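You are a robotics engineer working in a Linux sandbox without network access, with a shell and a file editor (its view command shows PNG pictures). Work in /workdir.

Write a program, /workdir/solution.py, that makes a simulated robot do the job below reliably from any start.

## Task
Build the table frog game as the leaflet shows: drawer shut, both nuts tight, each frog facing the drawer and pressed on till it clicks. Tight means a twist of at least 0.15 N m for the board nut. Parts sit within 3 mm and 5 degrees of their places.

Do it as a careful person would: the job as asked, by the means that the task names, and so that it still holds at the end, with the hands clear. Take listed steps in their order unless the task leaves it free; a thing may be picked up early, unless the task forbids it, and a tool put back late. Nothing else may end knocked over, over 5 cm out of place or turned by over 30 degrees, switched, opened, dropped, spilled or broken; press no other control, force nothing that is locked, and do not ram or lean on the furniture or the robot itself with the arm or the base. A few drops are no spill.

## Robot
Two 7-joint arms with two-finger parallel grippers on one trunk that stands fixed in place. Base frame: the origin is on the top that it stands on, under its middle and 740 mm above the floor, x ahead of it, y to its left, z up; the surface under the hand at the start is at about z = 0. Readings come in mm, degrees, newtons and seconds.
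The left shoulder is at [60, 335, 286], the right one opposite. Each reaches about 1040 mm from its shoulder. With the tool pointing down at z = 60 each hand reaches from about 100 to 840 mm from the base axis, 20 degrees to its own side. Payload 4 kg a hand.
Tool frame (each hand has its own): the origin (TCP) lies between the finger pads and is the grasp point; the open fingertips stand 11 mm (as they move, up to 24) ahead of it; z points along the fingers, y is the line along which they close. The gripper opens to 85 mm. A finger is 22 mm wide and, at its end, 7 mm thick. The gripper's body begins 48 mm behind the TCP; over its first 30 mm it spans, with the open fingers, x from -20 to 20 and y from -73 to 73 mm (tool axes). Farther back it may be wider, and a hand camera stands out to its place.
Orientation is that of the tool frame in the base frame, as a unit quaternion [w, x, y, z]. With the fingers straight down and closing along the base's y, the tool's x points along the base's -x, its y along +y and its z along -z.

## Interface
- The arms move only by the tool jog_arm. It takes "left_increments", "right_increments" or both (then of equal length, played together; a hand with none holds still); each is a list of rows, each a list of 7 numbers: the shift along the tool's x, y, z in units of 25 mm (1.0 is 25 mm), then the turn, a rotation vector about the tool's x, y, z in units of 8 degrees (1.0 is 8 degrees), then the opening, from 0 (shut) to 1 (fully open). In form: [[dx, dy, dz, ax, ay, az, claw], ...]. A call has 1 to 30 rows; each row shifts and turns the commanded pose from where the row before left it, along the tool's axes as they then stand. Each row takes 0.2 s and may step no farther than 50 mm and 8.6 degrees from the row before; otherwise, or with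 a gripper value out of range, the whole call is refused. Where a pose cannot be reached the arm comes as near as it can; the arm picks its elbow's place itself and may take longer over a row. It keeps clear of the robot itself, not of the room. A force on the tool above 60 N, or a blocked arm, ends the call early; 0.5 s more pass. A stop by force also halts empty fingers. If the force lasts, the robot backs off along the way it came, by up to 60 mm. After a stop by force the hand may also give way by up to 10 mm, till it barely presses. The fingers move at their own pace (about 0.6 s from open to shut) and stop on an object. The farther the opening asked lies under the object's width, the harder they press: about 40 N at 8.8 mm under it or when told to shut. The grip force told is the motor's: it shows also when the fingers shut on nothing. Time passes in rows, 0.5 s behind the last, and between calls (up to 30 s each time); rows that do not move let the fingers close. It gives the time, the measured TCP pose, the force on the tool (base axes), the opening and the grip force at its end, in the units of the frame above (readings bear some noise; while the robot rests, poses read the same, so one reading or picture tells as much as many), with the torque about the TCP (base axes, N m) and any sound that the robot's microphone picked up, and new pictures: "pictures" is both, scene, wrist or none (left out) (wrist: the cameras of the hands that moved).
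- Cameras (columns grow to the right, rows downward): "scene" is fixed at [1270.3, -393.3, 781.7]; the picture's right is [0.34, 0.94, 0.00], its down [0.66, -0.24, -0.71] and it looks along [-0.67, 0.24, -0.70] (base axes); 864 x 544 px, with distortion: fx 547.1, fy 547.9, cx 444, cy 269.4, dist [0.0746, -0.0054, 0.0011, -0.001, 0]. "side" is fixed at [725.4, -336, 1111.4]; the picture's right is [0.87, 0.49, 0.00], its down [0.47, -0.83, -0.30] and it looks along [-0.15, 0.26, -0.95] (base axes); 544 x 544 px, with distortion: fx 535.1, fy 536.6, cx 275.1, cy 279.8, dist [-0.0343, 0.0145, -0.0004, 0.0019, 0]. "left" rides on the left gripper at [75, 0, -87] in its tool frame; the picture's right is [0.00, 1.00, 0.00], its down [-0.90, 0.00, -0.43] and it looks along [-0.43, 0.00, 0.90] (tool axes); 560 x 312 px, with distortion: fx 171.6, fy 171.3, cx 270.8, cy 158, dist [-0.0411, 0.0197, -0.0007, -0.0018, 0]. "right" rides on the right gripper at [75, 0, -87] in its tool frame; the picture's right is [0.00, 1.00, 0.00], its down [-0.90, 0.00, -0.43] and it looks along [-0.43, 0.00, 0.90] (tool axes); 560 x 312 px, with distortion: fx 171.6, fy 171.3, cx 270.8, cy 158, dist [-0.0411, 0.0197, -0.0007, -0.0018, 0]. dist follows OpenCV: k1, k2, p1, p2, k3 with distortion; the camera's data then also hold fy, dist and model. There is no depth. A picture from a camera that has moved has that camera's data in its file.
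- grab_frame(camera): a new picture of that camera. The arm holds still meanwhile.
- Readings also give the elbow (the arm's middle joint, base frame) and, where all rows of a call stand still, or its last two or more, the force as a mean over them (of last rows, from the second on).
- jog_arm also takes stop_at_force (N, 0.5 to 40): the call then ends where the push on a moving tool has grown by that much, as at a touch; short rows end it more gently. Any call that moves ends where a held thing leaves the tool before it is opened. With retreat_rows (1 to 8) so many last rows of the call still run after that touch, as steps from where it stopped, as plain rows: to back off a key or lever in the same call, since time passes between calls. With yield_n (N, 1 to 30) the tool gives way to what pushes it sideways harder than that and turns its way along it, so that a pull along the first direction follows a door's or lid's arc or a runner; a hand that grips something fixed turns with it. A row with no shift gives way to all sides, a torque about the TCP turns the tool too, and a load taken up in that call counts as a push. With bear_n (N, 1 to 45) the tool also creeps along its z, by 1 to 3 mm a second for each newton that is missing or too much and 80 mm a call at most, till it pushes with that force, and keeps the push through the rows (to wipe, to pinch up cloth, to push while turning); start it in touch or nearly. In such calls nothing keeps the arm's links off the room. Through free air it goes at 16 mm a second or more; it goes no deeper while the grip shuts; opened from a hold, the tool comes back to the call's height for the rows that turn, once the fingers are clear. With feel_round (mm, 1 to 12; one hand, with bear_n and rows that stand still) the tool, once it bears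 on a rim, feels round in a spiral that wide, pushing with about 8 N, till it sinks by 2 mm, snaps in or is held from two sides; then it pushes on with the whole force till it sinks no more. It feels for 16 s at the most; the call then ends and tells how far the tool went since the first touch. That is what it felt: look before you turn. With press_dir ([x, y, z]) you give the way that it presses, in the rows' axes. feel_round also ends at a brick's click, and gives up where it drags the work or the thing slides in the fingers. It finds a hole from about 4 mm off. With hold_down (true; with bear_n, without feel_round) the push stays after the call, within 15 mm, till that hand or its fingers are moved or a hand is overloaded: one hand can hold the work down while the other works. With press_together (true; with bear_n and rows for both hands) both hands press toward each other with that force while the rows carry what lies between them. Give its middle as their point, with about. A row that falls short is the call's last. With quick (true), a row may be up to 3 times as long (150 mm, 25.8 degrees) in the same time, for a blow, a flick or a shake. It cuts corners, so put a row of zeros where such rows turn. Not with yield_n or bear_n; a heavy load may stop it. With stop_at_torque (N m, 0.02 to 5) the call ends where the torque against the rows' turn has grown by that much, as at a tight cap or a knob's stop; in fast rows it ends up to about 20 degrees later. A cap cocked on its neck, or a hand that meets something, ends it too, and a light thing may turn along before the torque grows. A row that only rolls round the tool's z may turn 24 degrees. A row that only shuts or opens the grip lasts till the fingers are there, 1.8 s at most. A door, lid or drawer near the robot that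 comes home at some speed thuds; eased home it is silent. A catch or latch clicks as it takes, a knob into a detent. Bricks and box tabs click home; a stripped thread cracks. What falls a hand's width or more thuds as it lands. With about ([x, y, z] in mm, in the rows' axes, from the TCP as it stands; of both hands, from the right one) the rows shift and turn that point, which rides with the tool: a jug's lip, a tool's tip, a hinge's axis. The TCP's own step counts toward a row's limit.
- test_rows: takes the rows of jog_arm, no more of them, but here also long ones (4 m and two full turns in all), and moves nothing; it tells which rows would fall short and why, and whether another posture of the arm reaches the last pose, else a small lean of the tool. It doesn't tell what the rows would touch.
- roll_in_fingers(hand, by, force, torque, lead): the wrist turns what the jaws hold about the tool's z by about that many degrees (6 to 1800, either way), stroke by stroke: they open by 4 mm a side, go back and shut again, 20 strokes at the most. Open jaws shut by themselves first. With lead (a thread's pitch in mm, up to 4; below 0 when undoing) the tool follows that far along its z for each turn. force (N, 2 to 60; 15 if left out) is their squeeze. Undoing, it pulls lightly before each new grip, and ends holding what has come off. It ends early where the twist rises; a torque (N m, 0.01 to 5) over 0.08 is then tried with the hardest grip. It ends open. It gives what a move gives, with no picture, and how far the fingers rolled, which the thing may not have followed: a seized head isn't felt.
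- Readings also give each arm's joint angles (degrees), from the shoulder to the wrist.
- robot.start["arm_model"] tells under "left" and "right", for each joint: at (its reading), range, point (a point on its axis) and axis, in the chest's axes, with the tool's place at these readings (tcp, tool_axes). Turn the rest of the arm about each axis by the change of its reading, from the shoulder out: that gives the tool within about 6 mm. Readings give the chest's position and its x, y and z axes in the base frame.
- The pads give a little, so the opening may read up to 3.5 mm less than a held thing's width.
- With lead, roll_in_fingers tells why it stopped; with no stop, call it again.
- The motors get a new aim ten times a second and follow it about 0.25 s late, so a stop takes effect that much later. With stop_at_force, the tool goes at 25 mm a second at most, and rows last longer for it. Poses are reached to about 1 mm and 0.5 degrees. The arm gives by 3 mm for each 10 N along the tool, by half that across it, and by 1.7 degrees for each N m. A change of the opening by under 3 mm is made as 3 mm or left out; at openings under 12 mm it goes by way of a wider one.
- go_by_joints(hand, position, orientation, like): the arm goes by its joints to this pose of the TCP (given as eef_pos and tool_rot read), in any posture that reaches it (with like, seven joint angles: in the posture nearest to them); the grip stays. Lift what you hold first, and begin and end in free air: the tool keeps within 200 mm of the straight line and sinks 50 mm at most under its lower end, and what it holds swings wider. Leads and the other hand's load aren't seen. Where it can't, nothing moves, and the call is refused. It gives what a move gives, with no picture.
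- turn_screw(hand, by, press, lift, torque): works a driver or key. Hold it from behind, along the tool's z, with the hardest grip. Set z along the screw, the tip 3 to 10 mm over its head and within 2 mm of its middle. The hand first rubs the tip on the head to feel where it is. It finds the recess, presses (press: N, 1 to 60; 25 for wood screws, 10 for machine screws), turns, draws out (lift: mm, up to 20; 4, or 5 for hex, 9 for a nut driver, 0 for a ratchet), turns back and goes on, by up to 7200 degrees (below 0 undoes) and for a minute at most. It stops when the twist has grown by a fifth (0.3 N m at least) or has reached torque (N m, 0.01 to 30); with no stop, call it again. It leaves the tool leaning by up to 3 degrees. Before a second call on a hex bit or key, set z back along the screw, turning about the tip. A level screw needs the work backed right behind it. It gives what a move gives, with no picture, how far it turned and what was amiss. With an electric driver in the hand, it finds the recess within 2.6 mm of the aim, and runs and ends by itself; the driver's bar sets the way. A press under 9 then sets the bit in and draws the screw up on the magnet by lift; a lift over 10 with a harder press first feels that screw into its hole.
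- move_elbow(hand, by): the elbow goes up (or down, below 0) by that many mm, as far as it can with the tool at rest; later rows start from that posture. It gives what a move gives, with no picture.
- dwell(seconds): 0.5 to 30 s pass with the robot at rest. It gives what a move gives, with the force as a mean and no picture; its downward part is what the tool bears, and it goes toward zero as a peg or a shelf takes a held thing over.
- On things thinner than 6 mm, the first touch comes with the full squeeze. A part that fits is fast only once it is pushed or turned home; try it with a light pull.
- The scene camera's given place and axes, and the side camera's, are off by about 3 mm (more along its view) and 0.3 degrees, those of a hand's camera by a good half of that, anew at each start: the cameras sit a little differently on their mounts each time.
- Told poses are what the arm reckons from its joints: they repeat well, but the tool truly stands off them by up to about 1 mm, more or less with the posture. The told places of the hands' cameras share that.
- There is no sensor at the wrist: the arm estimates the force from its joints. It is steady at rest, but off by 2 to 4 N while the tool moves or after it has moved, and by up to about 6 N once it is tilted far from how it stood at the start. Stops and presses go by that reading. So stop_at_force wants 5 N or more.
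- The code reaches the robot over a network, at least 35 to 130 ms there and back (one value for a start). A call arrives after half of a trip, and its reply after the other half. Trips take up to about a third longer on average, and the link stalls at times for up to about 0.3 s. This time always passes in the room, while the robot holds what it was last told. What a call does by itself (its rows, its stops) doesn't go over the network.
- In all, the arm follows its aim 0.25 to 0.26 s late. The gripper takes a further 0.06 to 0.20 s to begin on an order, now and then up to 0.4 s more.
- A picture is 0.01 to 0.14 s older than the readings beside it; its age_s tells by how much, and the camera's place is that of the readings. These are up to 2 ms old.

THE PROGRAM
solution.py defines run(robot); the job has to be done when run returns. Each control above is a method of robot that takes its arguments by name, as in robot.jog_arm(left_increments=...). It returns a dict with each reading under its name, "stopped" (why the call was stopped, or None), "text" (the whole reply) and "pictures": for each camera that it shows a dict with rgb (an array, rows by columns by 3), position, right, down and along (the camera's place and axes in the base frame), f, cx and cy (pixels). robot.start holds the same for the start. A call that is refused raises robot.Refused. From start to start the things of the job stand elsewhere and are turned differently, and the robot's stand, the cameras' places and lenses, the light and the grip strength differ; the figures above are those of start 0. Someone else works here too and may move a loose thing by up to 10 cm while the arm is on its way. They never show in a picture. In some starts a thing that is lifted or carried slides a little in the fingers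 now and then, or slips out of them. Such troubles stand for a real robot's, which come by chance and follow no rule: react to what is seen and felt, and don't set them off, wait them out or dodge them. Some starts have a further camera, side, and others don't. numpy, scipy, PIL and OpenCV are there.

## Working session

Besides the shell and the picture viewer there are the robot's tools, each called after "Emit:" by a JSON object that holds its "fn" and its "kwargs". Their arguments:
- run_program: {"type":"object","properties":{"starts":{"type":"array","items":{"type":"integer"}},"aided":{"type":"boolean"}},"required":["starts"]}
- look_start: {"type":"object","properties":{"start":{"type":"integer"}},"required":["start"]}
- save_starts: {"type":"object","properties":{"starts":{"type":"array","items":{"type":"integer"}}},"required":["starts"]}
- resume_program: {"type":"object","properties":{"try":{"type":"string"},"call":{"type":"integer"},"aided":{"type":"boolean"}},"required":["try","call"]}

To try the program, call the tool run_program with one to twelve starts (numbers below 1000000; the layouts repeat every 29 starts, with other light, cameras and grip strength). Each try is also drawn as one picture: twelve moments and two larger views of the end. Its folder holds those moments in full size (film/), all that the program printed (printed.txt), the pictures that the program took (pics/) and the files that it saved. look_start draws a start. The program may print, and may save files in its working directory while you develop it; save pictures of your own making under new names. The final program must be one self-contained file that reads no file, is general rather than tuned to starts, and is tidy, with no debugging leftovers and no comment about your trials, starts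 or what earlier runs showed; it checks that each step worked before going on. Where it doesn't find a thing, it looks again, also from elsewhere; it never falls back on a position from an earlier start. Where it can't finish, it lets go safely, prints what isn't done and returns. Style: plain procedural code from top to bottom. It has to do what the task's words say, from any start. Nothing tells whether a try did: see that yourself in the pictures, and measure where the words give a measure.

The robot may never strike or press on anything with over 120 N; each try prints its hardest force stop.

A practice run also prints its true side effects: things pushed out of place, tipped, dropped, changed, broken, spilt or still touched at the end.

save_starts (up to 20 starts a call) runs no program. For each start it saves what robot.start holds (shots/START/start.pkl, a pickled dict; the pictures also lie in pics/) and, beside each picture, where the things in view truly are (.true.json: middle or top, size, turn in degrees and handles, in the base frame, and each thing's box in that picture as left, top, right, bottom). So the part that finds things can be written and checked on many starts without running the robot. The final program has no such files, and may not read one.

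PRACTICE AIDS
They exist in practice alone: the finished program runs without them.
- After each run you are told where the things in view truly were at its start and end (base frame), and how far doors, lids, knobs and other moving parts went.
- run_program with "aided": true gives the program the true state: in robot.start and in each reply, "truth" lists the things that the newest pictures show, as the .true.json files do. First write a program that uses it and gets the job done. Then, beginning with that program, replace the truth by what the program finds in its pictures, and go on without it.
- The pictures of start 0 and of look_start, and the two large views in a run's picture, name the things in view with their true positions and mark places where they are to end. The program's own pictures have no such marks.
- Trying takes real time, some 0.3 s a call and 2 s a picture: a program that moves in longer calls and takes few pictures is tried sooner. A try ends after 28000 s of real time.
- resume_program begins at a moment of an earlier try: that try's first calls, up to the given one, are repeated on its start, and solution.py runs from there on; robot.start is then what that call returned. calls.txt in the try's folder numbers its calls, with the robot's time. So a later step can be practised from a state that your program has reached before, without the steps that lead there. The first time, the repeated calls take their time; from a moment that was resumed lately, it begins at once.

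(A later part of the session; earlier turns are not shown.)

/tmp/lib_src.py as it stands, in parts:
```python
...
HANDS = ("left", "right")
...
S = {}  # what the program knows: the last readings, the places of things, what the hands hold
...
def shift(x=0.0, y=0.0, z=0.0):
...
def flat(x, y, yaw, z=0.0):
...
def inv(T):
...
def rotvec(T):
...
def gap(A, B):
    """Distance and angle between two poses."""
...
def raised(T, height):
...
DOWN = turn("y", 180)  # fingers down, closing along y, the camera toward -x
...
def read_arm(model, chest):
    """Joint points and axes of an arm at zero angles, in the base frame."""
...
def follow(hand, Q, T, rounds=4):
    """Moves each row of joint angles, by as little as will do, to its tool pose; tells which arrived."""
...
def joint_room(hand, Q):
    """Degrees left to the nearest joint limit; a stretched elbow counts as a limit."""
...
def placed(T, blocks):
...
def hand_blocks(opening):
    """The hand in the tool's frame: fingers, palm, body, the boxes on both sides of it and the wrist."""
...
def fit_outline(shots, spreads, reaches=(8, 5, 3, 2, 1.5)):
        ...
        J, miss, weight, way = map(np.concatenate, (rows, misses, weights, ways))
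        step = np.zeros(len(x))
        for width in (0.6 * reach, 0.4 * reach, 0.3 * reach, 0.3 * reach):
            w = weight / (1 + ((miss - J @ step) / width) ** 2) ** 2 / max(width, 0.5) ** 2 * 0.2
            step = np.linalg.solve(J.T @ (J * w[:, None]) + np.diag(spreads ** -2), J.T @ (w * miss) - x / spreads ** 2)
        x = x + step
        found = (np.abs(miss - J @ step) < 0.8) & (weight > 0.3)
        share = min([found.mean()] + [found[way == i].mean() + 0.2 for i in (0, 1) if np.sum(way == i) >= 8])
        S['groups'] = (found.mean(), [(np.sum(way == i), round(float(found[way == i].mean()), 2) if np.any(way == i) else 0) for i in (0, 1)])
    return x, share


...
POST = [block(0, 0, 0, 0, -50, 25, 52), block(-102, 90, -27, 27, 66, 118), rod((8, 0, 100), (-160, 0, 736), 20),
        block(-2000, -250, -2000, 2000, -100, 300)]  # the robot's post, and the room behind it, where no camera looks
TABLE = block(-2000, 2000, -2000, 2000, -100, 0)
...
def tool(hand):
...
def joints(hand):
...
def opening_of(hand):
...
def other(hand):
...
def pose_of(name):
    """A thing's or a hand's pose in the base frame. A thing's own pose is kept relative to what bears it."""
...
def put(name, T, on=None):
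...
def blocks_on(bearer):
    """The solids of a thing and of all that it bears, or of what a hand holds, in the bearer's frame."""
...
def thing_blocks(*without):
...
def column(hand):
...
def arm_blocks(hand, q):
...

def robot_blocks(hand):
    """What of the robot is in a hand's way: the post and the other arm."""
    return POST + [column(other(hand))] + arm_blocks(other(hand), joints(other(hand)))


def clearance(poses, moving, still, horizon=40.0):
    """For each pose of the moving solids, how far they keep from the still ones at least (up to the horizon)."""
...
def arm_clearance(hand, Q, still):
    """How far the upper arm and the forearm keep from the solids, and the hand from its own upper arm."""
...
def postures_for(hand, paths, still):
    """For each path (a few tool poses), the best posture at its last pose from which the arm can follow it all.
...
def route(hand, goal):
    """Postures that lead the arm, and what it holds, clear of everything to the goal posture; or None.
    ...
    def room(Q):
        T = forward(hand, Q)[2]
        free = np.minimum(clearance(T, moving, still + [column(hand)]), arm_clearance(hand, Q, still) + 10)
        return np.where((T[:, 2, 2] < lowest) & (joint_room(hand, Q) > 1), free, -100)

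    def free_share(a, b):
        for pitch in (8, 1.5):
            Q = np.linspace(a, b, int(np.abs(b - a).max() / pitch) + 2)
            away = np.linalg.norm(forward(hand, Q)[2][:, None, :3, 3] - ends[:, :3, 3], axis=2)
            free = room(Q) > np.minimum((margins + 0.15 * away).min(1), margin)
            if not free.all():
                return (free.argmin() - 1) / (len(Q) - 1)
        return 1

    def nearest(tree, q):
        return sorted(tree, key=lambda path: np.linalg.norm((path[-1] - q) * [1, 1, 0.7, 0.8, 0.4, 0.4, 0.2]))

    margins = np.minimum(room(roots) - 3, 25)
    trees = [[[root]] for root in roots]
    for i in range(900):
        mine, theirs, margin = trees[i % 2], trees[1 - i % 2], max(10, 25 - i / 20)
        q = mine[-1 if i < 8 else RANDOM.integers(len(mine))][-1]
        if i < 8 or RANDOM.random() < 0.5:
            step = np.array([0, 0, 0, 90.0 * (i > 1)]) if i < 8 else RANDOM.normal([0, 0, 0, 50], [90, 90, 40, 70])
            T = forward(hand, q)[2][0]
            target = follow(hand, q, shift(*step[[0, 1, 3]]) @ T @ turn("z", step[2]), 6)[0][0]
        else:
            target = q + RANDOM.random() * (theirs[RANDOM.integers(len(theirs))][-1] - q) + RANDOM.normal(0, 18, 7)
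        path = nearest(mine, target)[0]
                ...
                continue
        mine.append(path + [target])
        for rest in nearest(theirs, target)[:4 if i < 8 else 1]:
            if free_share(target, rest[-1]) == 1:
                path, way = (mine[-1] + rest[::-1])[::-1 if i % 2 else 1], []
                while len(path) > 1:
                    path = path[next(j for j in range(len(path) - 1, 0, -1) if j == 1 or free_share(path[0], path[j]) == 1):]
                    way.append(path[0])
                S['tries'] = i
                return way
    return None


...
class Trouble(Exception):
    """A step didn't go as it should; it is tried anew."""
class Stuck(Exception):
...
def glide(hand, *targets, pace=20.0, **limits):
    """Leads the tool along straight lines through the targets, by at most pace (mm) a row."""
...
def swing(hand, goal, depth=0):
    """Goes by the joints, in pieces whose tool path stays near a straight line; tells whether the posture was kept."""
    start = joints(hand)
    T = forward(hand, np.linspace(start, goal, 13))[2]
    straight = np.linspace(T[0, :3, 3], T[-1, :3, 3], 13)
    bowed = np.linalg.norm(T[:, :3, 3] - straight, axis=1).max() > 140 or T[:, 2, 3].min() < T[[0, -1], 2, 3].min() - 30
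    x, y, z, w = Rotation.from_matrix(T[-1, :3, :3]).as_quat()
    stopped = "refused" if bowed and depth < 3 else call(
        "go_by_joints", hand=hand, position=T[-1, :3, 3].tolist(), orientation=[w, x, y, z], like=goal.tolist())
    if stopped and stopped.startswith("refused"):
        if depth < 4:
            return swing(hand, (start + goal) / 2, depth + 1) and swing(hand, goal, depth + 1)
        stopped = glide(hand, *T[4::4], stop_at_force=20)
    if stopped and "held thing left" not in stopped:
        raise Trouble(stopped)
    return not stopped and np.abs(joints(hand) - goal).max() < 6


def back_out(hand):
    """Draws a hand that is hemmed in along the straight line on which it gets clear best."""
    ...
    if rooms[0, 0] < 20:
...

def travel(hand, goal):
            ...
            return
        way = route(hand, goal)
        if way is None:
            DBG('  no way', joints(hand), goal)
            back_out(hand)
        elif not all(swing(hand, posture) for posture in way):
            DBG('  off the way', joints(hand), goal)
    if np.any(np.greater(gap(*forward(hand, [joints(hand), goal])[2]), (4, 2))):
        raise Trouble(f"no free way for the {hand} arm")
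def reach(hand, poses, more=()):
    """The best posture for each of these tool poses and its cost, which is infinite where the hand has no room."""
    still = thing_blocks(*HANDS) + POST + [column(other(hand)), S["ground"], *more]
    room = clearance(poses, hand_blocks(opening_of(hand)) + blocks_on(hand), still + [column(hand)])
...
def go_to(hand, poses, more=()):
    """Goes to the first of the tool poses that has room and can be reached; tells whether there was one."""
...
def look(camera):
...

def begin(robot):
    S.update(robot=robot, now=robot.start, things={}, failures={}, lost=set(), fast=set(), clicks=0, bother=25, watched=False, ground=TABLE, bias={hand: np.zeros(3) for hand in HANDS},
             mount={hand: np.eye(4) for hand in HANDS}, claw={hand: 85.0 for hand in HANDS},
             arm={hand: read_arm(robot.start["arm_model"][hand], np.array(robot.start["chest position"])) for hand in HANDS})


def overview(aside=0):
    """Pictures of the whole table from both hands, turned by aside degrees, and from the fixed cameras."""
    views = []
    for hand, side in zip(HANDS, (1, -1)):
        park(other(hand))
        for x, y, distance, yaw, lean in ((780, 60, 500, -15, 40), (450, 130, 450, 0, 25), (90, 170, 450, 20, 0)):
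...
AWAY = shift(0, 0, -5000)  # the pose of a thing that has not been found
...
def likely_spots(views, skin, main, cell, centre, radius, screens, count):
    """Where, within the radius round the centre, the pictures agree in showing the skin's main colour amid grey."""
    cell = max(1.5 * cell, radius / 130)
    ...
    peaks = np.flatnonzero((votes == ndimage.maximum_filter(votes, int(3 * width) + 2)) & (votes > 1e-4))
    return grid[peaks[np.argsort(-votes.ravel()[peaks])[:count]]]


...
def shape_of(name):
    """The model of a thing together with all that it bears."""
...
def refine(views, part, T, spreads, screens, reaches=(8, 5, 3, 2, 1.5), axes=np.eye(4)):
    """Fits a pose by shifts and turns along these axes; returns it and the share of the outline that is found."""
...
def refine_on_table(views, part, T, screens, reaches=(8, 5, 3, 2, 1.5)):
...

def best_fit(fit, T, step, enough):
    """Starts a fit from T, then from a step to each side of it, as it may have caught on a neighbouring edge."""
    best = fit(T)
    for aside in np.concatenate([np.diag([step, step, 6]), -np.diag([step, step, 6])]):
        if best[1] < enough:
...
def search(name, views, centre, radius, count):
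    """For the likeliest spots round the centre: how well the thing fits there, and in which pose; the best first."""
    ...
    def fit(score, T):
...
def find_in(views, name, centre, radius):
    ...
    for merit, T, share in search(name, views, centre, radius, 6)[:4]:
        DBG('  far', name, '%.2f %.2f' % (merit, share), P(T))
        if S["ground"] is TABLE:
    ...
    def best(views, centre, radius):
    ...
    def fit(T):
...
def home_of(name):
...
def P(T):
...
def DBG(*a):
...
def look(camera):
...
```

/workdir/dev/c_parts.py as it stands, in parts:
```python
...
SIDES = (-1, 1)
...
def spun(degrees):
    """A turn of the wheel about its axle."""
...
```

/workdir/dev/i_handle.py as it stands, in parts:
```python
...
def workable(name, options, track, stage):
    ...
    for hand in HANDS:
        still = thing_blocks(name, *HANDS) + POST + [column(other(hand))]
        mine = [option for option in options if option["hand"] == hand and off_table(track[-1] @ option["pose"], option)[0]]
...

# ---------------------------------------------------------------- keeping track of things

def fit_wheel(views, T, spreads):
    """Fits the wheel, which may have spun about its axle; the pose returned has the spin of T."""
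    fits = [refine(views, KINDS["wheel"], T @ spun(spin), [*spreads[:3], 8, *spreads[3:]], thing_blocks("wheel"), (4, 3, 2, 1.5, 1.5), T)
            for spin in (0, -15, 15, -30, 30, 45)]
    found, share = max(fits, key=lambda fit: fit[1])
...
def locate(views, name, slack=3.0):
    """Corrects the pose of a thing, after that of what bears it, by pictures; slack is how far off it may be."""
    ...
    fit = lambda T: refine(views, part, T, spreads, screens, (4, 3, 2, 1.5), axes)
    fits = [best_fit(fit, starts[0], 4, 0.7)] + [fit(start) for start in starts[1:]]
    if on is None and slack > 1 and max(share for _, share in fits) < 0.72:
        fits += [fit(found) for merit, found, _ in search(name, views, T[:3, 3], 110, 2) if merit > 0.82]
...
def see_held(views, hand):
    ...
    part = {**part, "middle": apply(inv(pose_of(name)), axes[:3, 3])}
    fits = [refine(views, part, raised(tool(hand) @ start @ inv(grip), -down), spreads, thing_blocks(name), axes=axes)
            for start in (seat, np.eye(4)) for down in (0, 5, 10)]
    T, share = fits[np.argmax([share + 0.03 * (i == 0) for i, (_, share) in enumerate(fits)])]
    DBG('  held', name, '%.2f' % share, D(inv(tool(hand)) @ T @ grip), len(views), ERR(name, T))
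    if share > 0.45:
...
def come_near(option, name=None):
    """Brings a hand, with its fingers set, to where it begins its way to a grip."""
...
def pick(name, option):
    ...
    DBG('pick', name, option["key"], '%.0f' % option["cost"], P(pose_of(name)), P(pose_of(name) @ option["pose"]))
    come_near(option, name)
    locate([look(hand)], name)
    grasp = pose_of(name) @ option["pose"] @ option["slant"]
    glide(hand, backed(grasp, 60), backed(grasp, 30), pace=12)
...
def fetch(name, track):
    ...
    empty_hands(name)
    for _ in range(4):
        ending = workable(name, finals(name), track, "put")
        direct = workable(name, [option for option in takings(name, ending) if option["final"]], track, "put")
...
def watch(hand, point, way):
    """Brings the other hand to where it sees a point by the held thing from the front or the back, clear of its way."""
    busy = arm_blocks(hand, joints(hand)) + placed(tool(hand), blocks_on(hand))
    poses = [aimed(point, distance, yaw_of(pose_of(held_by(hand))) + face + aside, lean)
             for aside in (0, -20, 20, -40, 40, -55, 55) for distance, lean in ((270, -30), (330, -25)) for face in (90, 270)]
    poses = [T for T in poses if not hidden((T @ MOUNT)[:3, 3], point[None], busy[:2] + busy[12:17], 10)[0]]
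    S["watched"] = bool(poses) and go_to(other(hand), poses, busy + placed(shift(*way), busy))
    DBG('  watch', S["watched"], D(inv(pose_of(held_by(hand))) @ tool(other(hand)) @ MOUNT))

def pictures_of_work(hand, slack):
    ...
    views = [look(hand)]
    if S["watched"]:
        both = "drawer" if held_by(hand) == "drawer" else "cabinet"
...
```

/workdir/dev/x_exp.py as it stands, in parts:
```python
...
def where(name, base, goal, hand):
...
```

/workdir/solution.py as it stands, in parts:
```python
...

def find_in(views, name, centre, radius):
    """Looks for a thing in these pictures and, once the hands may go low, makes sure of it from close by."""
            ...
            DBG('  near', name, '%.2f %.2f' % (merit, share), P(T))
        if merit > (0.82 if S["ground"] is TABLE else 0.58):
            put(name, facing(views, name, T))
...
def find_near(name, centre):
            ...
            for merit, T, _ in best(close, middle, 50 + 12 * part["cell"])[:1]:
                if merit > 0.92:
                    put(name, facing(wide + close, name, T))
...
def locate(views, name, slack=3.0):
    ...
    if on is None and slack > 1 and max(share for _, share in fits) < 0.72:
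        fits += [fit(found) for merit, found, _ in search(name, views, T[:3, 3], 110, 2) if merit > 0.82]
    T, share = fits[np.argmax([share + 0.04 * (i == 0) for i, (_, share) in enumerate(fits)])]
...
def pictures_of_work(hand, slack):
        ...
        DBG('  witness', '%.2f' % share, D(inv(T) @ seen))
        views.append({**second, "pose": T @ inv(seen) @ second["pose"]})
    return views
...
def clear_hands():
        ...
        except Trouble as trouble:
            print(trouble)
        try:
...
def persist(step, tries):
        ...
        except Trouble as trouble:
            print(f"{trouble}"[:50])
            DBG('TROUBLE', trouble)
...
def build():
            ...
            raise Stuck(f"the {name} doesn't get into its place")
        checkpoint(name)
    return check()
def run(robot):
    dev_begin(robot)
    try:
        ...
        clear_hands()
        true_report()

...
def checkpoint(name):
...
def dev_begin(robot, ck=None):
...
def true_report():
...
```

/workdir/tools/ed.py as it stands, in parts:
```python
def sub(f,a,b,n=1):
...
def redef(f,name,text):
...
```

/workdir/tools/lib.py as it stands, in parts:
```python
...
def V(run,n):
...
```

```bash
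cd /workdir && cat tools/ed.py tools/build.py tools/lib.py | head -120; cat /tmp/b5.py | head -40; ls /tmp/*.py | head -80
```

```text
def sub(f,a,b,n=1):
    p=f'/workdir/dev/{f}.py'; s=open(p).read(); assert s.count(a)>=1,(f,a); open(p,'w').write(s.replace(a,b) if n==0 else s.replace(a,b,n))
def redef(f,name,text):
    import re
    p=f'/workdir/dev/{f}.py'; s=open(p).read(); m=re.search(r'^def %s\(.*?(?=\n\n\n|\Z)'%name,s,re.S|re.M); assert m,(f,name)
    tail=s[m.end():]; open(p,'w').write(s[:m.start()]+text.strip('\n')+(tail if tail else '\n') if text.strip() else s[:m.start()]+tail.lstrip('\n'))
import sys,glob
LIB=['a_math','b_kin','c_shapes','c_parts','d_edges','e_space','f_move','g_see','h_find','i_handle','j_job','k_run']
import os
def source(*tails):
    return ''.join(open(f'/workdir/dev/{f}.py').read() for f in LIB+list(tails) if os.path.exists(f'/workdir/dev/{f}.py'))
if __name__=='__main__':
    open('/workdir/solution.py','w').write(source(*sys.argv[1:]))
import sys,pickle,glob,os,json
sys.path.insert(0,'/workdir/tools')
from mont import mont
import build as builder
exec(compile(builder.source('x_dbg'),'/tmp/lib_src.py','exec')); open('/tmp/lib_src.py','w').write(builder.source('x_dbg'))
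class Fake:
    class Refused(Exception): pass
def true_things(s):
    out={}
    for f in sorted(glob.glob(f'/workdir/shots/{s}/pics/*.true.json')):
        for t in json.load(open(f))['things']: out[(t['name'],tuple(t['centre']))]=t
    return list(out.values())
def load_start(s):
    r=Fake(); r.start=pickle.load(open(f'/workdir/shots/{s}/start.pkl','rb')); begin(r); things_from_truth(true_things(s)); return r
def rundir(run):
    a=str(run).split('_'); return glob.glob('/workdir/runs/%03d_start%s'%(int(a[0]),a[1] if len(a)>1 else '*'))[0]
def V(run,n):
    v=pickle.load(open(rundir(run)+f'/{n}.pkl','rb')); v['soft']=cv2.GaussianBlur(np.float32(v['rgb']),(0,0),0.6); return v
def names(run,pre): return [os.path.basename(f)[:-4] for f in sorted(glob.glob(rundir(run)+f'/{pre}*.pkl'))]
def draw(v,items=(),s=2,crop=None,pad=25,blocks=()):
    im=cv2.resize(v['rgb'][...,::-1],None,fx=s,fy=s,interpolation=cv2.INTER_CUBIC); allp=[]
    for it in items:
        part,T=it[:2]
        p,a=visible_outline(v,part,T,it[2] if len(it)>2 else ())
        if not len(p): continue
        uv=project(v,apply(T,p))[0]; allp.append(uv)
        for q in uv: cv2.circle(im,(int((q[0]+.5)*s*16-8),int((q[1]+.5)*s*16-8)),14,(255,0,255),-1,cv2.LINE_AA,4)
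    for fr,hf,r in blocks:
        hf=hf+r; o=cage(-hf[0],hf[0],-hf[1],hf[1],-hf[2],hf[2],1.5); uv,d=project(v,apply(fr,o[:,:3]))
        for q in uv[d>10]: cv2.circle(im,(int((q[0]+.5)*s),int((q[1]+.5)*s)),0,(0,255,0),-1)
    if isinstance(crop,str) and allp:
        a=np.vstack(allp); crop=[*np.maximum(a.min(0)-pad,0).astype(int),*(a.max(0)+pad).astype(int)]
    if crop is not None and not isinstance(crop,str): im=im[int(max(0,crop[1])*s):int(crop[3]*s),int(max(0,crop[0])*s):int(crop[2]*s)]
    return im

def restore(run,c):
    have=[int(n[1:]) for n in names(run,'v0')+names(run,'v1')]; c=max(h for h in have if h<=c)
    v=V(run,'v%04d'%c); S.update(v['S']); S['ground']=TABLE; S['log']=False
    if 'now' in v: S['now']=v['now']; return v
    S['now']={'t':0}
    for h in HANDS:
        side=1 if h=='left' else -1; T=v['tool'] if h==v['camera'] else flat(300, 450 * side, 180 + 30 * side, 430) @ DOWN
        x,y,z,w=Rotation.from_matrix(T[:3,:3]).as_quat()
        S['now'].update({h+'_eef_pos':T[:3,3]-S['bias'][h],h+'_tool_rot':[w,x,y,z],h+'_gripper_width':S['things'][held_by(h)]['grip']['width'] if held_by(h) else 85, h+'_joint angles':np.zeros(7)})
        if held_by(h): q=follow(h,S['things'][held_by(h)]['grip']['take'],T,10)[0][0]
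        else: q=postures_for(h,[[T]],[TABLE])[0][0]
        S['now'][h+'_joint angles']=q
    return v
exec(open('/workdir/tools/mock.py').read())
import time
m=mock('25_12',916,[916]); name='backboard'; part=KINDS[name]
_l=locate; locate=lambda *a,**k:None; see_held=lambda *a:None
_p=pick
def pick(n,o): m.width=o['width']; _p(n,o)
for T in (flat(700,230,45)@part['rests'][1], flat(760,90,100)@part['rests'][2],flat(250,0,10)@part['rests'][2]):
  put(name,T); m.width=None
  for i in range(5):
    t0=time.time()
    try: print(fetch(name,track_of(name))); let_go(S['things'][name]['on']); break
    except Trouble as t: print(t,P(pose_of(name)),'%.0f s'%(time.time()-t0)); S['lost'].clear()
m=mock('25_14',318,[318]); name='nut 1'; put(name,pose_of(name)@KINDS['nut']['rests'][1])
print(fetch(name,track_of(name)))
m=mock('25_15',97,[97]); 
try: slide_in('right','drawer')
except Trouble as t: print(t)
park('right')
/tmp/a1.py
/tmp/a2.py
/tmp/a3.py
/tmp/a4.py
/tmp/a5.py
/tmp/a6.py
/tmp/b1.py
/tmp/b2.py
/tmp/b3.py
/tmp/b4.py
/tmp/b5.py
/tmp/b6.py
/tmp/c1.py
/tmp/e1.py
/tmp/e2.py
/tmp/e3.py
/tmp/e4.py
/tmp/g1.py
/tmp/lib_src.py
/tmp/m1.py
/tmp/m2.py
/tmp/m3.py
/tmp/r1.py
/tmp/r2.py
/tmp/r3.py
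/tmp/t1.py
/tmp/t10.py
/tmp/t11.py
/tmp/t12.py
/tmp/t13.py
/tmp/t14.py
/tmp/t15.py
/tmp/t2.py
/tmp/t20.py
/tmp/t21.py
/tmp/t22.py
/tmp/t23.py
/tmp/t3.py
/tmp/t3a.py
/tmp/t4.py
/tmp/t5.py
/tmp/t6.py
/tmp/t7.py
/tmp/t8.py
/tmp/t9.py
/tmp/w1.py
/tmp/w2.py
/tmp/w3.py
/tmp/w4.py
/tmp/w5.py
```

```bash
cd /workdir && cat > /tmp/ed1.py <<'EOF'
exec(open('/workdir/tools/ed.py').read())
# 1 wheel
sub('i_handle','''    fits = [best_fit(fit, starts[0], 4, 0.7)] + [fit(start) for start in starts[1:]]
''','''    if name == "wheel" and on == "board":
        fits = [fit_wheel(views, start, [1.8, 1.8, 2.5, 1.2, 1.2]) for start in (T, home_of(name))]
    else:
        fits = [best_fit(fit, starts[0], 4, 0.7, 0 if name == "wheel" else 6)] + [fit(start) for start in starts[1:]]
''')
sub('h_find','def best_fit(fit, T, step, enough):','def best_fit(fit, T, step, enough, swivel=6):')
sub('h_find','np.concatenate([np.diag([step, step, 6]), -np.diag([step, step, 6])])','np.concatenate([np.diag([step, step, swivel]), -np.diag([step, step, swivel])])')
sub('i_handle','''    fits = [refine(views, part, raised(tool(hand) @ start @ inv(grip), -down), spreads, thing_blocks(name), axes=axes)
            for start in (seat, np.eye(4)) for down in (0, 5, 10)]
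    T, share = fits[np.argmax([share + 0.03 * (i == 0) for i, (_, share) in enumerate(fits)])]
''','''    by_axle = name == "wheel" and abs(grip[0, 1]) > 0.9
    starts = [raised(tool(hand) @ start @ inv(grip), -down) @ spun(spin)
              for start in (seat, np.eye(4)) for down in (0, 5, 10) for spin in SPINS[:None if by_axle else 1]]
    fits = [refine(views, part, start, spreads, thing_blocks(name), axes=axes) for start in starts]
    T, share = fits[np.argmax([share + 0.03 * (i == 0) for i, (_, share) in enumerate(fits)])]
    T = T @ spun(-rotvec(inv(pose_of(name)) @ T)[0] * by_axle)
''')
sub('i_handle','for spin in (0, -15, 15, -30, 30, 45)]','for spin in SPINS]')
sub('i_handle','''# ---------------------------------------------------------------- keeping track of things

''','''# ---------------------------------------------------------------- keeping track of things

SPINS = (0, -15, 15, -30, 30, 45)  # by which the wheel may have turned about its axle


''')
# 2 pick
sub('i_handle','''    come_near(option, name)
    locate([look(hand)], name)
''','''    planned = pose_of(name) @ option["pose"]
    come_near(option, name)
    locate([look(hand)], name)
    if max(gap(planned, pose_of(name) @ option["pose"])) > 10:
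        raise Trouble(f"the {name} lies otherwise than it seemed")
''')
# 3 back out
redef('f_move','back_out','''
def back_out(hand, least):
    """Draws a hand that has less room than this along the straight line on which it gets clear best."""
    still = thing_blocks(hand) + robot_blocks(hand) + [TABLE]
    moving = hand_blocks(opening_of(hand)) + blocks_on(hand)
    if clearance(tool(hand), moving, still)[0] < least:
        ways = np.concatenate([sign * T[:3, :3].T for T in (tool(hand), pose_of("cabinet")) for sign in SIDES])
        poses = np.array([shift(*far * way) @ tool(hand) for way in ways for far in range(0, 131, 10)])
        Q, arrived = follow(hand, np.tile(joints(hand), (len(poses), 1)), poses, 8)
        rooms = np.where(arrived & (joint_room(hand, Q) > 0), clearance(poses, moving, still), -50).reshape(len(ways), -1)
        gains = rooms + 10 * np.minimum.accumulate(np.minimum(rooms - rooms[:, :1], 0), 1) - np.arange(rooms.shape[1])
        DBG('  back out', rooms[0, 0], np.unravel_index(gains.argmax(), gains.shape), gains.max())
        glide(hand, poses[gains.argmax()], pace=5, stop_at_force=12)
''')
sub('f_move','''        way = route(hand, goal)
        if way is None:
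            DBG('  no way', joints(hand), goal)
            back_out(hand)
        elif not all(swing(hand, posture) for posture in way):
            DBG('  off the way', joints(hand), goal)
''','''        back_out(hand, 4 if way else 20)
        way = route(hand, goal)
        DBG('  no way', joints(hand), goal) if way is None else None
        for posture in way or []:
            if not swing(hand, posture):
                DBG('  off the way', joints(hand), goal)
                break
''')
sub('f_move','''    for _ in range(4):
        points, _, poses = forward''','''    way = [goal]
    for _ in range(4):
        points, _, poses = forward''')
sub('f_move','stopped = glide(hand, *T[4::4], stop_at_force=20)','stopped = glide(hand, *T[4::4], stop_at_force=12)')
# 5 watcher
redef('f_move','park','''
def park(hand, insist=True):
    """Takes an arm out of the other's way. An arm that has been watching, or that bars the way, goes first."""
    watcher, S["watcher"] = S["watcher"], None
    if watcher == other(hand):
        park(watcher, False)
    spot = parking_spot(hand)
    try:
        if gap(tool(hand), spot)[0] > 60:
            go_to(hand, [spot, raised(spot, 50), shift(50, 0, 0) @ spot])
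    except Trouble:
        if not insist or S["lost"]:
            raise
        park(other(hand), False)
        park(hand, False)
''')
sub('g_see','watched=False','watcher=None')
sub('i_handle','''    busy = arm_blocks(hand, joints(hand)) + placed(tool(hand), blocks_on(hand))
''','''    arm = arm_blocks(hand, joints(hand))[:2]
    body = placed(tool(hand), hand_blocks(85)[10:])
    busy = [(frame, half, radius + 40) for frame, half, radius in arm] + placed(tool(hand), hand_blocks(85) + blocks_on(hand))
''')
sub('i_handle','busy[:2] + busy[12:17], 10)','arm + body, 10)')
sub('i_handle','''    S["watched"] = bool(poses) and go_to(other(hand), poses, busy + placed(shift(*way), busy))
    DBG('  watch', S["watched"],''','''    if poses and go_to(other(hand), poses, busy + placed(shift(*way), busy)):
        S["watcher"] = other(hand)
    DBG('  watch', S["watcher"],''')
sub('i_handle','    if S["watched"]:','    if S["watcher"]:')
# 6 parked arm
sub('e_space','''def robot_blocks(hand):''','''def parking_spot(hand):
    side = 1 if hand == "left" else -1
    return flat(300, 450 * side, 180 + 30 * side, 430) @ DOWN


def parked_blocks(hand):
    """What of the robot is in a hand's way once the other arm is parked: the post and that arm."""
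    return POST + [column(other(hand))] + S["parked"][other(hand)]


def robot_blocks(hand):''')
sub('f_move','still = thing_blocks(*HANDS) + POST + [column(other(hand)), S["ground"], *more]','still = thing_blocks(*HANDS) + parked_blocks(hand) + [S["ground"], *more]')
sub('i_handle','still = thing_blocks(name, *HANDS) + POST + [column(other(hand))]','still = thing_blocks(name, *HANDS) + parked_blocks(hand)')
redef('g_see','begin','''
def begin(robot):
    """Sets up what the program knows before it has looked at anything."""
    chest = np.array(robot.start["chest position"])
    S.update(robot=robot, now=robot.start, things={}, failures={}, lost=set(), fast=set(), clicks=0, bother=25)
    S.update(watcher=None, ground=TABLE, arm={}, parked={}, bias={}, mount={}, claw={})
    for hand in HANDS:
        S["arm"][hand] = read_arm(robot.start["arm_model"][hand], chest)
        S["bias"][hand], S["mount"][hand], S["claw"][hand] = np.zeros(3), np.eye(4), 85.0
        S["parked"][hand] = arm_blocks(hand, postures_for(hand, [[parking_spot(hand)]], [TABLE])[0][0])[:2]
''')
sub('e_space','''        free = np.minimum(clearance(T, moving, still + [column(hand)]), arm_clearance(hand, Q, still) + 10)
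        return np.where((T[:, 2, 2] < lowest) & (joint_room(hand, Q) > 1), free, -100)
''','''        free = np.array([clearance(T, moving, still + [column(hand)]), arm_clearance(hand, Q, still) + 10])
        return np.where((T[:, 2, 2] < lowest) & (joint_room(hand, Q) > 1), free, -100)
''')
sub('e_space','free = room(Q) > np.minimum((margins + 0.15 * away).min(1), margin)','free = np.all(room(Q) > np.minimum((margins[:, None] + 0.15 * away).min(2), margin), 0)')
sub('e_space','''    margins = np.minimum(room(roots) - 3, 25)
''','''    margins = np.minimum(room(roots) - 3, 25)
    if margins[1, 1] < 0 or clearance(ends[1], moving, robot_blocks(hand)[:len(POST) + 3])[0] < 0:
        return None
''')
sub('e_space',"                S['tries'] = i\n","")
sub('d_edges',"        S['groups'] = (found.mean(), [(np.sum(way == i), round(float(found[way == i].mean()), 2) if np.any(way == i) else 0) for i in (0, 1)])\n","")
# 4 centre as a spot
sub('h_find','''    return grid[peaks[np.argsort(-votes.ravel()[peaks])[:count]]]
''','''    spots, middle = list(grid[peaks[np.argsort(-votes.ravel()[peaks])[:count]]]), grid[len(grid) // 2]
    return spots + [middle] * all(np.linalg.norm(spot - middle) > 3 * cell for spot in spots)
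''')
sub('h_find','"""Where, within the radius round the centre, the pictures agree in showing the skin\'s main colour amid grey."""','"""The centre, and where within the radius round it the pictures agree in showing the main colour amid grey."""')
EOF
python3 /tmp/ed1.py && grep -n "on_level" dev/*.py; cat >> tools/lib.py <<'EOF'
_restore=restore
def restore(run,c):
    v=_restore(run,c); S.setdefault('watcher',None)
    if 'parked' not in S: S['parked']={h:arm_blocks(h, postures_for(h, [[parking_spot(h)]], [TABLE])[0][0])[:2] for h in HANDS}
    return v
EOF
cat tools/mock.py | head -40; ls runs/027_start19/ | grep v07 | tr '\n' ' '; grep -n "c7[3-9][0-9] " runs/027_start19/log.txt | cut -c1-260 | head -40
```

```text
dev/d_edges.py:25:def on_level(view, pixels, z):
exec(open('/workdir/tools/lib.py').read())
class Mock:
    """kinematic stand-in; pictures come from a list of stored views"""
    class Refused(Exception): pass
    def __init__(s,views): s.views=views; s.start={'pictures':{}}; s.n=0; s.width=None
    def setq(s,h,q):
        T=forward(h,q)[2][0]; x,y,z,w=Rotation.from_matrix(T[:3,:3]).as_quat()
        S['now']={**S['now'],h+'_joint angles':q,h+'_eef_pos':T[:3,3]-S['bias'][h],h+'_tool_rot':[w,x,y,z],'stopped':None,h+'_ft_force':[0,0,0],h+'_grip_force':0}
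        return S['now']
    def go_by_joints(s,hand,like,**k): return s.setq(hand,np.array(like))
    def jog_arm(s,**k):
        for h in HANDS:
            if h+'_increments' in k:
                q=joints(h); T=tool(h)
                for r in k[h+'_increments']:
                    assert np.linalg.norm(r[:3])*25<=50 and np.linalg.norm(r[3:6])*8<=8.6,r
                    T=T@nudge([*np.multiply(r[:3],25),*np.multiply(r[3:6],8)]); q=follow(h,q,T,6)[0][0]
                s.setq(h,q)
                if r[6]>0 or not held_by(h): S['now'][h+'_gripper_width']=r[6]*85 if r[6]>0 else s.width or 0
        return S['now']
    def roll_in_fingers(s,**k): return {**S['now'],'stopped':'twist'}
def mock(run,c,calls):
    restore(run,c); views=[V(run,'v%04d'%c) for c in calls]; m=Mock(views); S['robot']=m
    def lk(cam): m.n+=1; return views[m.n%len(views)]
    globals()['look']=lk; return m
v0702.pkl v0705.pkl v0707.pkl v0709.pkl v0711.pkl v0716.pkl v0718.pkl v0720.pkl v0723.pkl v0729.pkl v0737.pkl v0740.pkl v0742.pkl v0744.pkl v0746.pkl v0748.pkl v0750.pkl v0752.pkl v0754.pkl v0756.pkl v0758.pkl v0760.pkl v0763.pkl v0765.pkl v0767.pkl v0769.pkl v0770.pkl v0773.pkl v0775.pkl v0777.pkl v0779.pkl v0781.pkl v0783.pkl v0785.pkl v0787.pkl v0789.pkl v0791.pkl v0793.pkl v0795.pkl v0797.pkl v0799.pkl 576:1908.4 c730     REFUSED go_by_joints it found no way there; nothing moved {'position': array([ 453. , -127.3,  342.8]), 'orientation': array([ 0.2, -0.5,  0.8,  0.1]), 'like': array([  16.4,    3. ,    4.5,  104.6,  -27.3,   54.4, -119.7])} from [ 34.5  59
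577:1908.4 c730     REFUSED go_by_joints it found no way there; nothing moved {'position': array([ 590.9, -111.4,  316.6]), 'orientation': array([0. , 1. , 0.1, 0.1]), 'like': array([25.5, 31.5,  2.5, 62.5,  2.1, 78.5, -7.2])} from [ 34.5  59.9   0.6  20.4  31
578:1932.0 c736   watch True [-8.41 223.53 131.20 | 124.14 -1.98 3.63]
579:1932.0 c737   locate cabinet 0.30 [-0.65 4.70 0.42 | 0.04 -0.05 -0.38]  1 ERR! 57.1 79.2 -0.1 y13.3 t0.0
580:1932.0 c737 TROUBLE the cabinet isn't where it was
581:1950.0 c742   locate cabinet 0.18 [-3.78 -0.21 0.70 | 0.03 -0.02 -1.42]  2 ERR! 59.7 74.0 0.1 y12.3 t0.0
582:1950.0 c742   locate cabinet 0.18 [-3.78 -0.21 0.70 | 0.03 -0.02 -1.42]  2 ERR! 59.7 74.0 0.1 y12.3 t0.0
583:1950.0 c742   locate cabinet 0.21 [-1.55 -0.70 0.79 | 0.02 -0.03 -6.17]  1 ERR! 61.3 75.7 0.2 y7.6 t0.0
584:1950.0 c742   locate cabinet 0.16 [-4.13 -0.24 0.61 | 0.04 -0.05 -1.57]  1 ERR! 59.6 73.7 0.1 y12.2 t0.0
585:1976.2 c748   best cabinet [('0.91 0.73', '[463.8 -205.7 0.2 | yaw 45.6 tilt 0.2]'), ('0.38 0.41', '[303.3 -127.8 83.1 | yaw 4.1 tilt 87.9]'), ('0.27 0.30', '[709.2 -177.1 104.6 | yaw -49.7 tilt 89.4]')] ERR -1.2 -1.6 0.2 y-0.4 t0.2
586:2002.6 c754   best cabinet [('0.58 0.51', '[678.2 -103.3 115.5 | yaw -125.4 tilt 78.4]'), ('0.40 0.22', '[474.3 -206.9 -0.2 | yaw 51.0 tilt 0.0]'), ('0.12 0.24', '[422.1 -127.7 133.0 | yaw 17.4 tilt 81.5]')] ERR! 187.6 130.4 67.4 y-171.4 t101.6
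587:2043.5 c770   far cabinet 0.68 0.58 [462.5 -202.5 -2.1 | yaw 45.9 tilt 0.1]
588:2058.8 c775   near cabinet 0.00 0.00 [462.5 -202.5 -2.1 | yaw 45.9 tilt 0.1]
589:2074.0 c781   best cabinet [('0.90 0.72', '[463.7 -205.6 0.5 | yaw 45.6 tilt 0.1]'), ('0.30 0.32', '[322.1 -133.7 103.9 | yaw -98.0 tilt 77.3]'), ('0.27 0.28', '[700.3 -154.7 121.0 | yaw -50.1 tilt 86.8]')] ERR -1.3 -1.5 0.5 y-0.4 t0.1
590:2101.8 c787   best cabinet [('0.49 0.31', '[474.7 -217.4 0.0 | yaw 45.4 tilt 0.0]'), ('0.47 0.41', '[669.5 -70.5 107.0 | yaw -112.3 tilt 51.6]'), ('0.16 0.26', '[430.8 -122.8 126.6 | yaw 17.0 tilt 84.6]')] ERR! 9.7 -13.4 0.0 y-0.6 t0.0
591:2131.3 c793   best cabinet [('0.57 0.44', '[458.3 -211.4 0.1 | yaw 45.5 tilt 0.0]'), ('0.36 0.21', '[559.3 -132.9 27.1 | yaw 178.0 tilt 23.2]')] ERR! -6.7 -7.4 0.1 y-0.5 t0.0
592:2154.3 c799   best cabinet [('0.51 0.33', '[475.7 -216.8 0.0 | yaw 45.3 tilt 0.0]'), ('0.47 0.47', '[510.9 46.1 85.1 | yaw -77.4 tilt 43.1]'), ('0.23 0.24', '[569.5 -93.0 86.7 | yaw -21.3 tilt 64.3]')] ERR! 10.6 -12.8 0.0 y-0.7 t0.0
```

```bash
cd /workdir && python3 - <<'EOF'
exec(open('/workdir/tools/ed.py').read())
redef('d_edges','on_level','')
EOF
cat > /tmp/f1.py <<'EOF'
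exec(open('/workdir/tools/lib.py').read())
restore('27_19',748); put('cabinet',AWAY)
for cs,c,r in (([744,746,748],(530,-130),170),([750,752,754],(463.8,-205.7),146),([773,775],(462,-202),110),([783,785,787],(463.7,-205.6),146),([789,791,793],(463.7,-205.6),170),([795,797,799],(458,-211),146)):
    vs=[V('27_19','v%04d'%k) for k in cs]
    print(cs,[('%.2f %.2f'%(m,s),P(T)) for m,T,s in search('cabinet',vs,np.array([*c,0.]),r,3)])
    T,s=refine_on_table(vs,shape_of('cabinet'),flat(463.8,-205.7,45.6),thing_blocks('cabinet')); print('    direct',P(T),'%.2f'%s)
EOF
python3 /tmp/f1.py; python3 /tmp/b5.py 2>&1 | tail -30 | cut -c1-200
```

```text
[744, 746, 748] [('0.83 0.73', '[463.8 -205.7 0.2 | yaw 45.6 tilt 0.2]'), ('0.47 0.37', '[447.7 -222.2 0.2 | yaw 45.6 tilt 0.1]')]
    direct [463.8 -205.7 0.2 | yaw 45.6 tilt 0.2] 0.73
[750, 752, 754] [('0.84 0.69', '[463.7 -206.1 0.2 | yaw 45.5 tilt 0.1]'), ('0.31 0.22', '[474.4 -206.9 -0.2 | yaw 51.1 tilt 0.0]')]
    direct [463.7 -206.1 0.2 | yaw 45.5 tilt 0.1] 0.69
[773, 775] [('0.87 0.70', '[464.2 -205.9 -0.2 | yaw 45.4 tilt 0.1]')]
    direct [464.2 -205.9 -0.2 | yaw 45.4 tilt 0.1] 0.69
[783, 785, 787] [('0.84 0.69', '[463.7 -206.2 0.1 | yaw 45.5 tilt 0.1]'), ('0.41 0.31', '[474.8 -217.4 0.0 | yaw 45.4 tilt 0.0]')]
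    direct [463.7 -206.2 0.1 | yaw 45.5 tilt 0.1] 0.69
[789, 791, 793] [('0.80 0.71', '[463.6 -205.8 0.3 | yaw 45.7 tilt 0.1]'), ('0.44 0.39', '[438.1 -232.1 0.3 | yaw 45.7 tilt 0.0]')]
    direct [463.7 -205.7 0.3 | yaw 45.6 tilt 0.1] 0.72
[795, 797, 799] [('0.88 0.74', '[464.3 -206.0 0.0 | yaw 45.5 tilt 0.1]'), ('0.42 0.32', '[475.7 -216.8 0.0 | yaw 45.3 tilt 0.0]')]
    direct [464.3 -206.0 0.0 | yaw 45.5 tilt 0.1] 0.74
2697.0 c916   raised 60 [0.00 -0.00 -0.00 | 0.00 -0.00 0.00] [0, 0, 0]
2697.0 c916   raised 75 [-0.00 -0.00 0.00 | -0.00 0.00 0.00] [0, 0, 0]
2697.0 c916   raised 90 [0.00 -0.00 -0.00 | 0.00 -0.00 0.00] [0, 0, 0]
the backboard had to be stood up [236.8 74.8 0.0 | yaw 10.0 tilt 0.0] 2 s
2697.0 c916 fetch backboard 10 10 ['20', '28', '36']
2697.0 c916 pick backboard ('backboard', 'right', 3) 20 [236.8 74.8 0.0 | yaw 10.0 tilt 0.0] [266.3 80.1 120.5 | yaw 10.0 tilt 0.0]
2697.0 c916   grasp [0.00 0.00 0.00 | 0.00 0.00 0.00] opening 8.0 of 8 0
right
 859.4 c318 fetch nut 1 24 0 []
 859.4 c318 handover nut 1 ('nut 1', 'right', 162) ('nut 1', 'left', 64)
 859.4 c318 pick nut 1 ('nut 1', 'right', 162) 9 [248.0 -30.8 12.9 | yaw 0.0 tilt 0.0] [248.0 -30.8 25.5 | yaw -150.0 tilt 0.0]
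 859.4 c318   grasp [-0.00 0.00 -0.00 | -0.00 -0.00 -0.00] opening 25.5 of 25.5 0
 859.4 c318 pick nut 1 ('nut 1', 'left', 64) 22 [419.3 -131.6 370.2 | yaw 179.9 tilt 86.2] [421.5 -105.7 371.9 | yaw 165.1 tilt 86.2]
 859.4 c318   grasp [0.00 -0.00 0.00 | 0.00 0.00 0.00] opening 25.5 of 25.5 0
 859.4 c318 fetch nut 1 24 1 ['22']
left
 295.9 c97   watch left [74.98 318.57 124.03 | 123.39 -21.94 -11.00]
 295.9 c97   witness 0.57 [0.49 0.11 -0.92 | 0.01 -0.02 -0.05]
 295.9 c97   aim [0.52 -0.16 55.34 | -0.34 0.41 0.21]
 295.9 c97   witness 0.27 [0.46 4.16 0.38 | 0.01 0.01 0.10]
 295.9 c97   aim [-0.00 0.00 -0.00 | 0.00 0.00 -0.00]
 295.9 c97   witness 0.27 [0.46 4.16 0.38 | 0.01 0.01 0.10]
 295.9 c97   aim [-3.94 0.03 13.00 | 0.00 0.00 -5.00]
 295.9 c97   witness 0.14 [-0.20 1.81 0.14 | 0.00 -0.00 0.01]
 295.9 c97   aim [-0.00 0.00 -0.00 | -0.00 0.00 0.00]
 295.9 c97   witness 0.16 [-2.12 -3.05 0.29 | 0.01 -0.00 0.01]
 295.9 c97   slid [-0.00 0.00 -0.00 | 0.00 0.00 0.00] [0, 0, 0]
 295.9 c97   witness 0.15 [-2.69 -1.01 -2.14 | -0.01 -0.01 0.11]
 295.9 c97   slid [0.00 0.00 -0.00 | -0.00 -0.00 0.00] [0, 0, 0]
 295.9 c97   back out 0.9999999999996589 (np.int64(7), np.int64(11)) 3.616303222537212
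```

```bash
cd /workdir && cat > /tmp/ed2.py <<'EOF'
exec(open('/workdir/tools/ed.py').read())
sub('h_find','''def find_in(views, name, centre, radius):''','''def sure(name):
    """The merit from which a thing counts as found: less if it bears others, which hide its colours."""
    return 0.7 if any(thing["on"] == name for thing in S["things"].values()) else 0.82


def find_in(views, name, centre, radius):''')
sub('h_find','if merit > (0.82 if S["ground"] is TABLE else 0.58):','if merit > (sure(name) if S["ground"] is TABLE else 0.58):')
sub('h_find','if merit > 0.92:','if merit > sure(name) + 0.1:')
sub('i_handle','if merit > 0.82]','if merit > sure(name)]')
sub('i_handle','''        views.append({**second, "pose": T @ inv(seen) @ second["pose"]})''','''        if share > 0.35:
            views.append({**second, "pose": T @ inv(seen) @ second["pose"]})''')
EOF
python3 /tmp/ed2.py; cat > tools/build.py <<'EOF'
import sys,glob,re,os
LIB=['a_math','b_kin','c_shapes','c_parts','d_edges','e_space','f_move','g_see','h_find','i_handle','j_job','k_run']
def source(*tails):
    return ''.join(open(f'/workdir/dev/{f}.py').read() for f in LIB+list(tails) if os.path.exists(f'/workdir/dev/{f}.py'))
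def clean():
    lines=[l for l in source().split('\n') if not l.strip().startswith(('DBG(','checkpoint(','true_report('))]
    s='\n'.join(lines).replace('dev_begin(','begin(').replace('print(f"{trouble}"[:50])','print(trouble)')
    compile(s,'solution.py','exec'); assert 'DBG' not in s
    return s
if __name__=='__main__':
    open('/workdir/solution.py','w').write(clean() if sys.argv[1:]==['clean'] else source(*sys.argv[1:]))
EOF
python3 tools/build.py clean && wc solution.py && python3 -m pyflakes solution.py; grep -h "witness" runs/027_*/log.txt | awk '{print $4}' | sort -n | awk '{a[NR]=$1} END{print a[1],a[int(NR*.02)],a[int(NR*.05)],a[int(NR*.1)],a[int(NR/2)],NR}'; python3 tools/build.py x_dbg
```

```text
  2312  15831 116673 solution.py
0.42 0.59 0.64 0.68 0.82 145
python3.13: No module named pyflakes
```

Emit:
{"fn": "run_program", "kwargs": {"starts": [29,30,31], "aided": true}}

```text
start 29: the program ran to its end; ended at 2216 s after 645 calls; force stops 0; side effects: none; picture: runs/028_start29/film.png
truly, at the start (base frame, mm): frog game cabinet middle [471.0, 63.0, 40.0], turned 19.0 degrees; lane drawer middle [917.0, -156.0, 19.0], turned -53.0 degrees; lane divider middle [668.0, 13.0, 26.0], turned -22.0 degrees; lane divider middle [687.0, 59.0, 26.0], turned -22.0 degrees; painted backboard middle [706.0, 106.0, 74.0], turned -22.0 degrees; hole board middle [212.0, 103.0, 19.0], turned -12.0 degrees; mill wheel middle [561.0, -140.0, 13.0], turned -63.0 degrees; board nut middle [308.0, -33.0, 7.0], turned 28.0 degrees; board nut middle [346.0, -221.0, 7.0], turned 62.0 degrees; big brass frog middle [410.0, -206.0, 19.0], turned 114.0 degrees; small brass frog middle [408.0, -120.0, 14.0], turned -92.0 degrees; small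 brass frog middle [175.0, -116.0, 14.0], turned -78.0 degrees; leaflet middle [433.0, 321.0, 133.0], turned 4.0 degrees; board holder middle [687.0, 59.0, 11.0], turned -22.0 degrees
truly, at the end (base frame, mm): frog game cabinet middle [427.0, -76.0, 40.0], turned -179.0 degrees; lane drawer middle [428.0, -50.0, 30.0], turned -179.0 degrees; lane divider middle [454.0, -67.0, 32.0], turned -89.0 degrees; painted backboard middle [428.0, -139.0, 126.0], turned -179.0 degrees; hole board middle [427.0, -64.0, 81.0], turned -179.0 degrees; mill wheel middle [428.0, -36.0, 91.0], turned 1.0 degrees; board nut middle [515.0, -33.0, 76.0], turned -170.0 degrees; board nut middle [339.0, -35.0, 77.0], turned 157.0 degrees; big brass frog middle [427.0, -95.0, 98.0], turned -177.0 degrees; small brass frog middle [487.0, -95.0, 92.0], turned -179.0 degrees; small brass frog middle [367.0, -96.0, 92.0], turned -179.0 degrees; leaflet middle [433.0, 321.0, 133.0], turned 4.0 degrees
the big frog slipped out of the fingers
the backboard lies otherwise than it seemed
The game is built.

start 30: the program ran to its end; ended at 1692 s after 610 calls; force stops 0; side effects: none; picture: runs/028_start30/film.png
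truly, at the start (base frame, mm): frog game cabinet middle [476.0, -13.0, 40.0], turned 80.0 degrees; lane drawer middle [938.0, 24.0, 19.0], turned -176.0 degrees; lane divider middle [646.0, 28.0, 26.0], turned -29.0 degrees; lane divider middle [670.0, 72.0, 26.0], turned -29.0 degrees; painted backboard middle [694.0, 116.0, 74.0], turned -29.0 degrees; hole board middle [252.0, 54.0, 19.0], turned 98.0 degrees; mill wheel middle [90.0, 216.0, 13.0], turned 30.0 degrees; board nut middle [123.0, -100.0, 7.0], turned 36.0 degrees; board nut middle [389.0, 127.0, 7.0], turned -90.0 degrees; big brass frog middle [379.0, -232.0, 19.0], turned 100.0 degrees; small brass frog middle [320.0, -122.0, 14.0], turned 43.0 degrees; small brass frog middle [152.0, -259.0, 14.0], turned 25.0 degrees; leaflet middle [507.0, 318.0, 133.0], turned 3.0 degrees; board holder middle [670.0, 72.0, 11.0], turned -29.0 degrees
truly, at the end (base frame, mm): frog game cabinet middle [452.0, -50.0, 40.0], turned 60.0 degrees; lane drawer middle [474.0, -62.0, 30.0], turned 60.0 degrees; lane divider middle [447.0, -75.0, 32.0], turned 150.0 degrees; painted backboard middle [397.0, -18.0, 126.0], turned 60.0 degrees; hole board middle [462.0, -56.0, 81.0], turned 60.0 degrees; mill wheel middle [486.0, -68.0, 91.0], turned 59.0 degrees; board nut middle [444.0, -147.0, 76.0], turned 82.0 degrees; board nut middle [532.0, 5.0, 76.0], turned -36.0 degrees; big brass frog middle [435.0, -40.0, 98.0], turned 60.0 degrees; small brass frog middle [465.0, 12.0, 92.0], turned 60.0 degrees; small brass frog middle [405.0, -92.0, 92.0], turned 59.0 degrees; leaflet middle [507.0, 318.0, 133.0], turned 3.0 degrees
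the small frog 2 isn't where it was
the big frog has moved
the backboard lies otherwise than it seemed
The game is built.

start 31: the program ran to its end; ended at 2257 s after 791 calls; force stops 0; side effects: none; picture: runs/028_start31/film.png
truly, at the start (base frame, mm): frog game cabinet middle [474.0, 34.0, 40.0], turned 180.0 degrees; lane drawer middle [907.0, -102.0, 19.0], turned 166.0 degrees; lane divider middle [666.0, -101.0, 26.0], turned -11.0 degrees; lane divider middle [675.0, -52.0, 26.0], turned -11.0 degrees; painted backboard middle [684.0, -3.0, 74.0], turned -11.0 degrees; hole board middle [209.0, 20.0, 19.0], turned 89.0 degrees; mill wheel middle [545.0, -284.0, 13.0], turned -64.0 degrees; board nut middle [66.0, 70.0, 7.0], turned 95.0 degrees; board nut middle [66.0, -167.0, 7.0], turned 21.0 degrees; big brass frog middle [266.0, -274.0, 19.0], turned 151.0 degrees; small brass frog middle [399.0, -84.0, 14.0], turned -162.0 degrees; small brass frog middle [-11.0, -110.0, 14.0], turned -156.0 degrees; leaflet middle [518.0, 271.0, 133.0], turned 10.0 degrees; board holder middle [675.0, -52.0, 11.0], turned -11.0 degrees
truly, at the end (base frame, mm): frog game cabinet middle [402.0, -1.0, 40.0], turned 0.0 degrees; lane drawer middle [403.0, -27.0, 30.0], turned 0.0 degrees; lane divider middle [377.0, -10.0, 32.0], turned 91.0 degrees; lane divider middle [430.0, -10.0, 32.0], turned 90.0 degrees; painted backboard middle [686.0, 6.0, 74.0], turned -11.0 degrees; hole board middle [403.0, -13.0, 81.0], turned 0.0 degrees; mill wheel middle [545.0, -284.0, 13.0], turned -64.0 degrees; board nut middle [490.0, -43.0, 76.0], turned 67.0 degrees; board nut middle [314.0, -43.0, 76.0], turned 8.0 degrees; big brass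 frog middle [352.0, -268.0, 19.0], turned 174.0 degrees; small brass frog middle [343.0, 18.0, 92.0], turned 0.0 degrees; small brass frog middle [463.0, 19.0, 92.0], turned 0.0 degrees
the small frog 1 slipped out of the fingers
the small frog 2 slipped out of the fingers
the big frog slipped out of the fingers
Not finished: the big frog isn't to be seen. Not in place: big frog, wheel, backboard.
```

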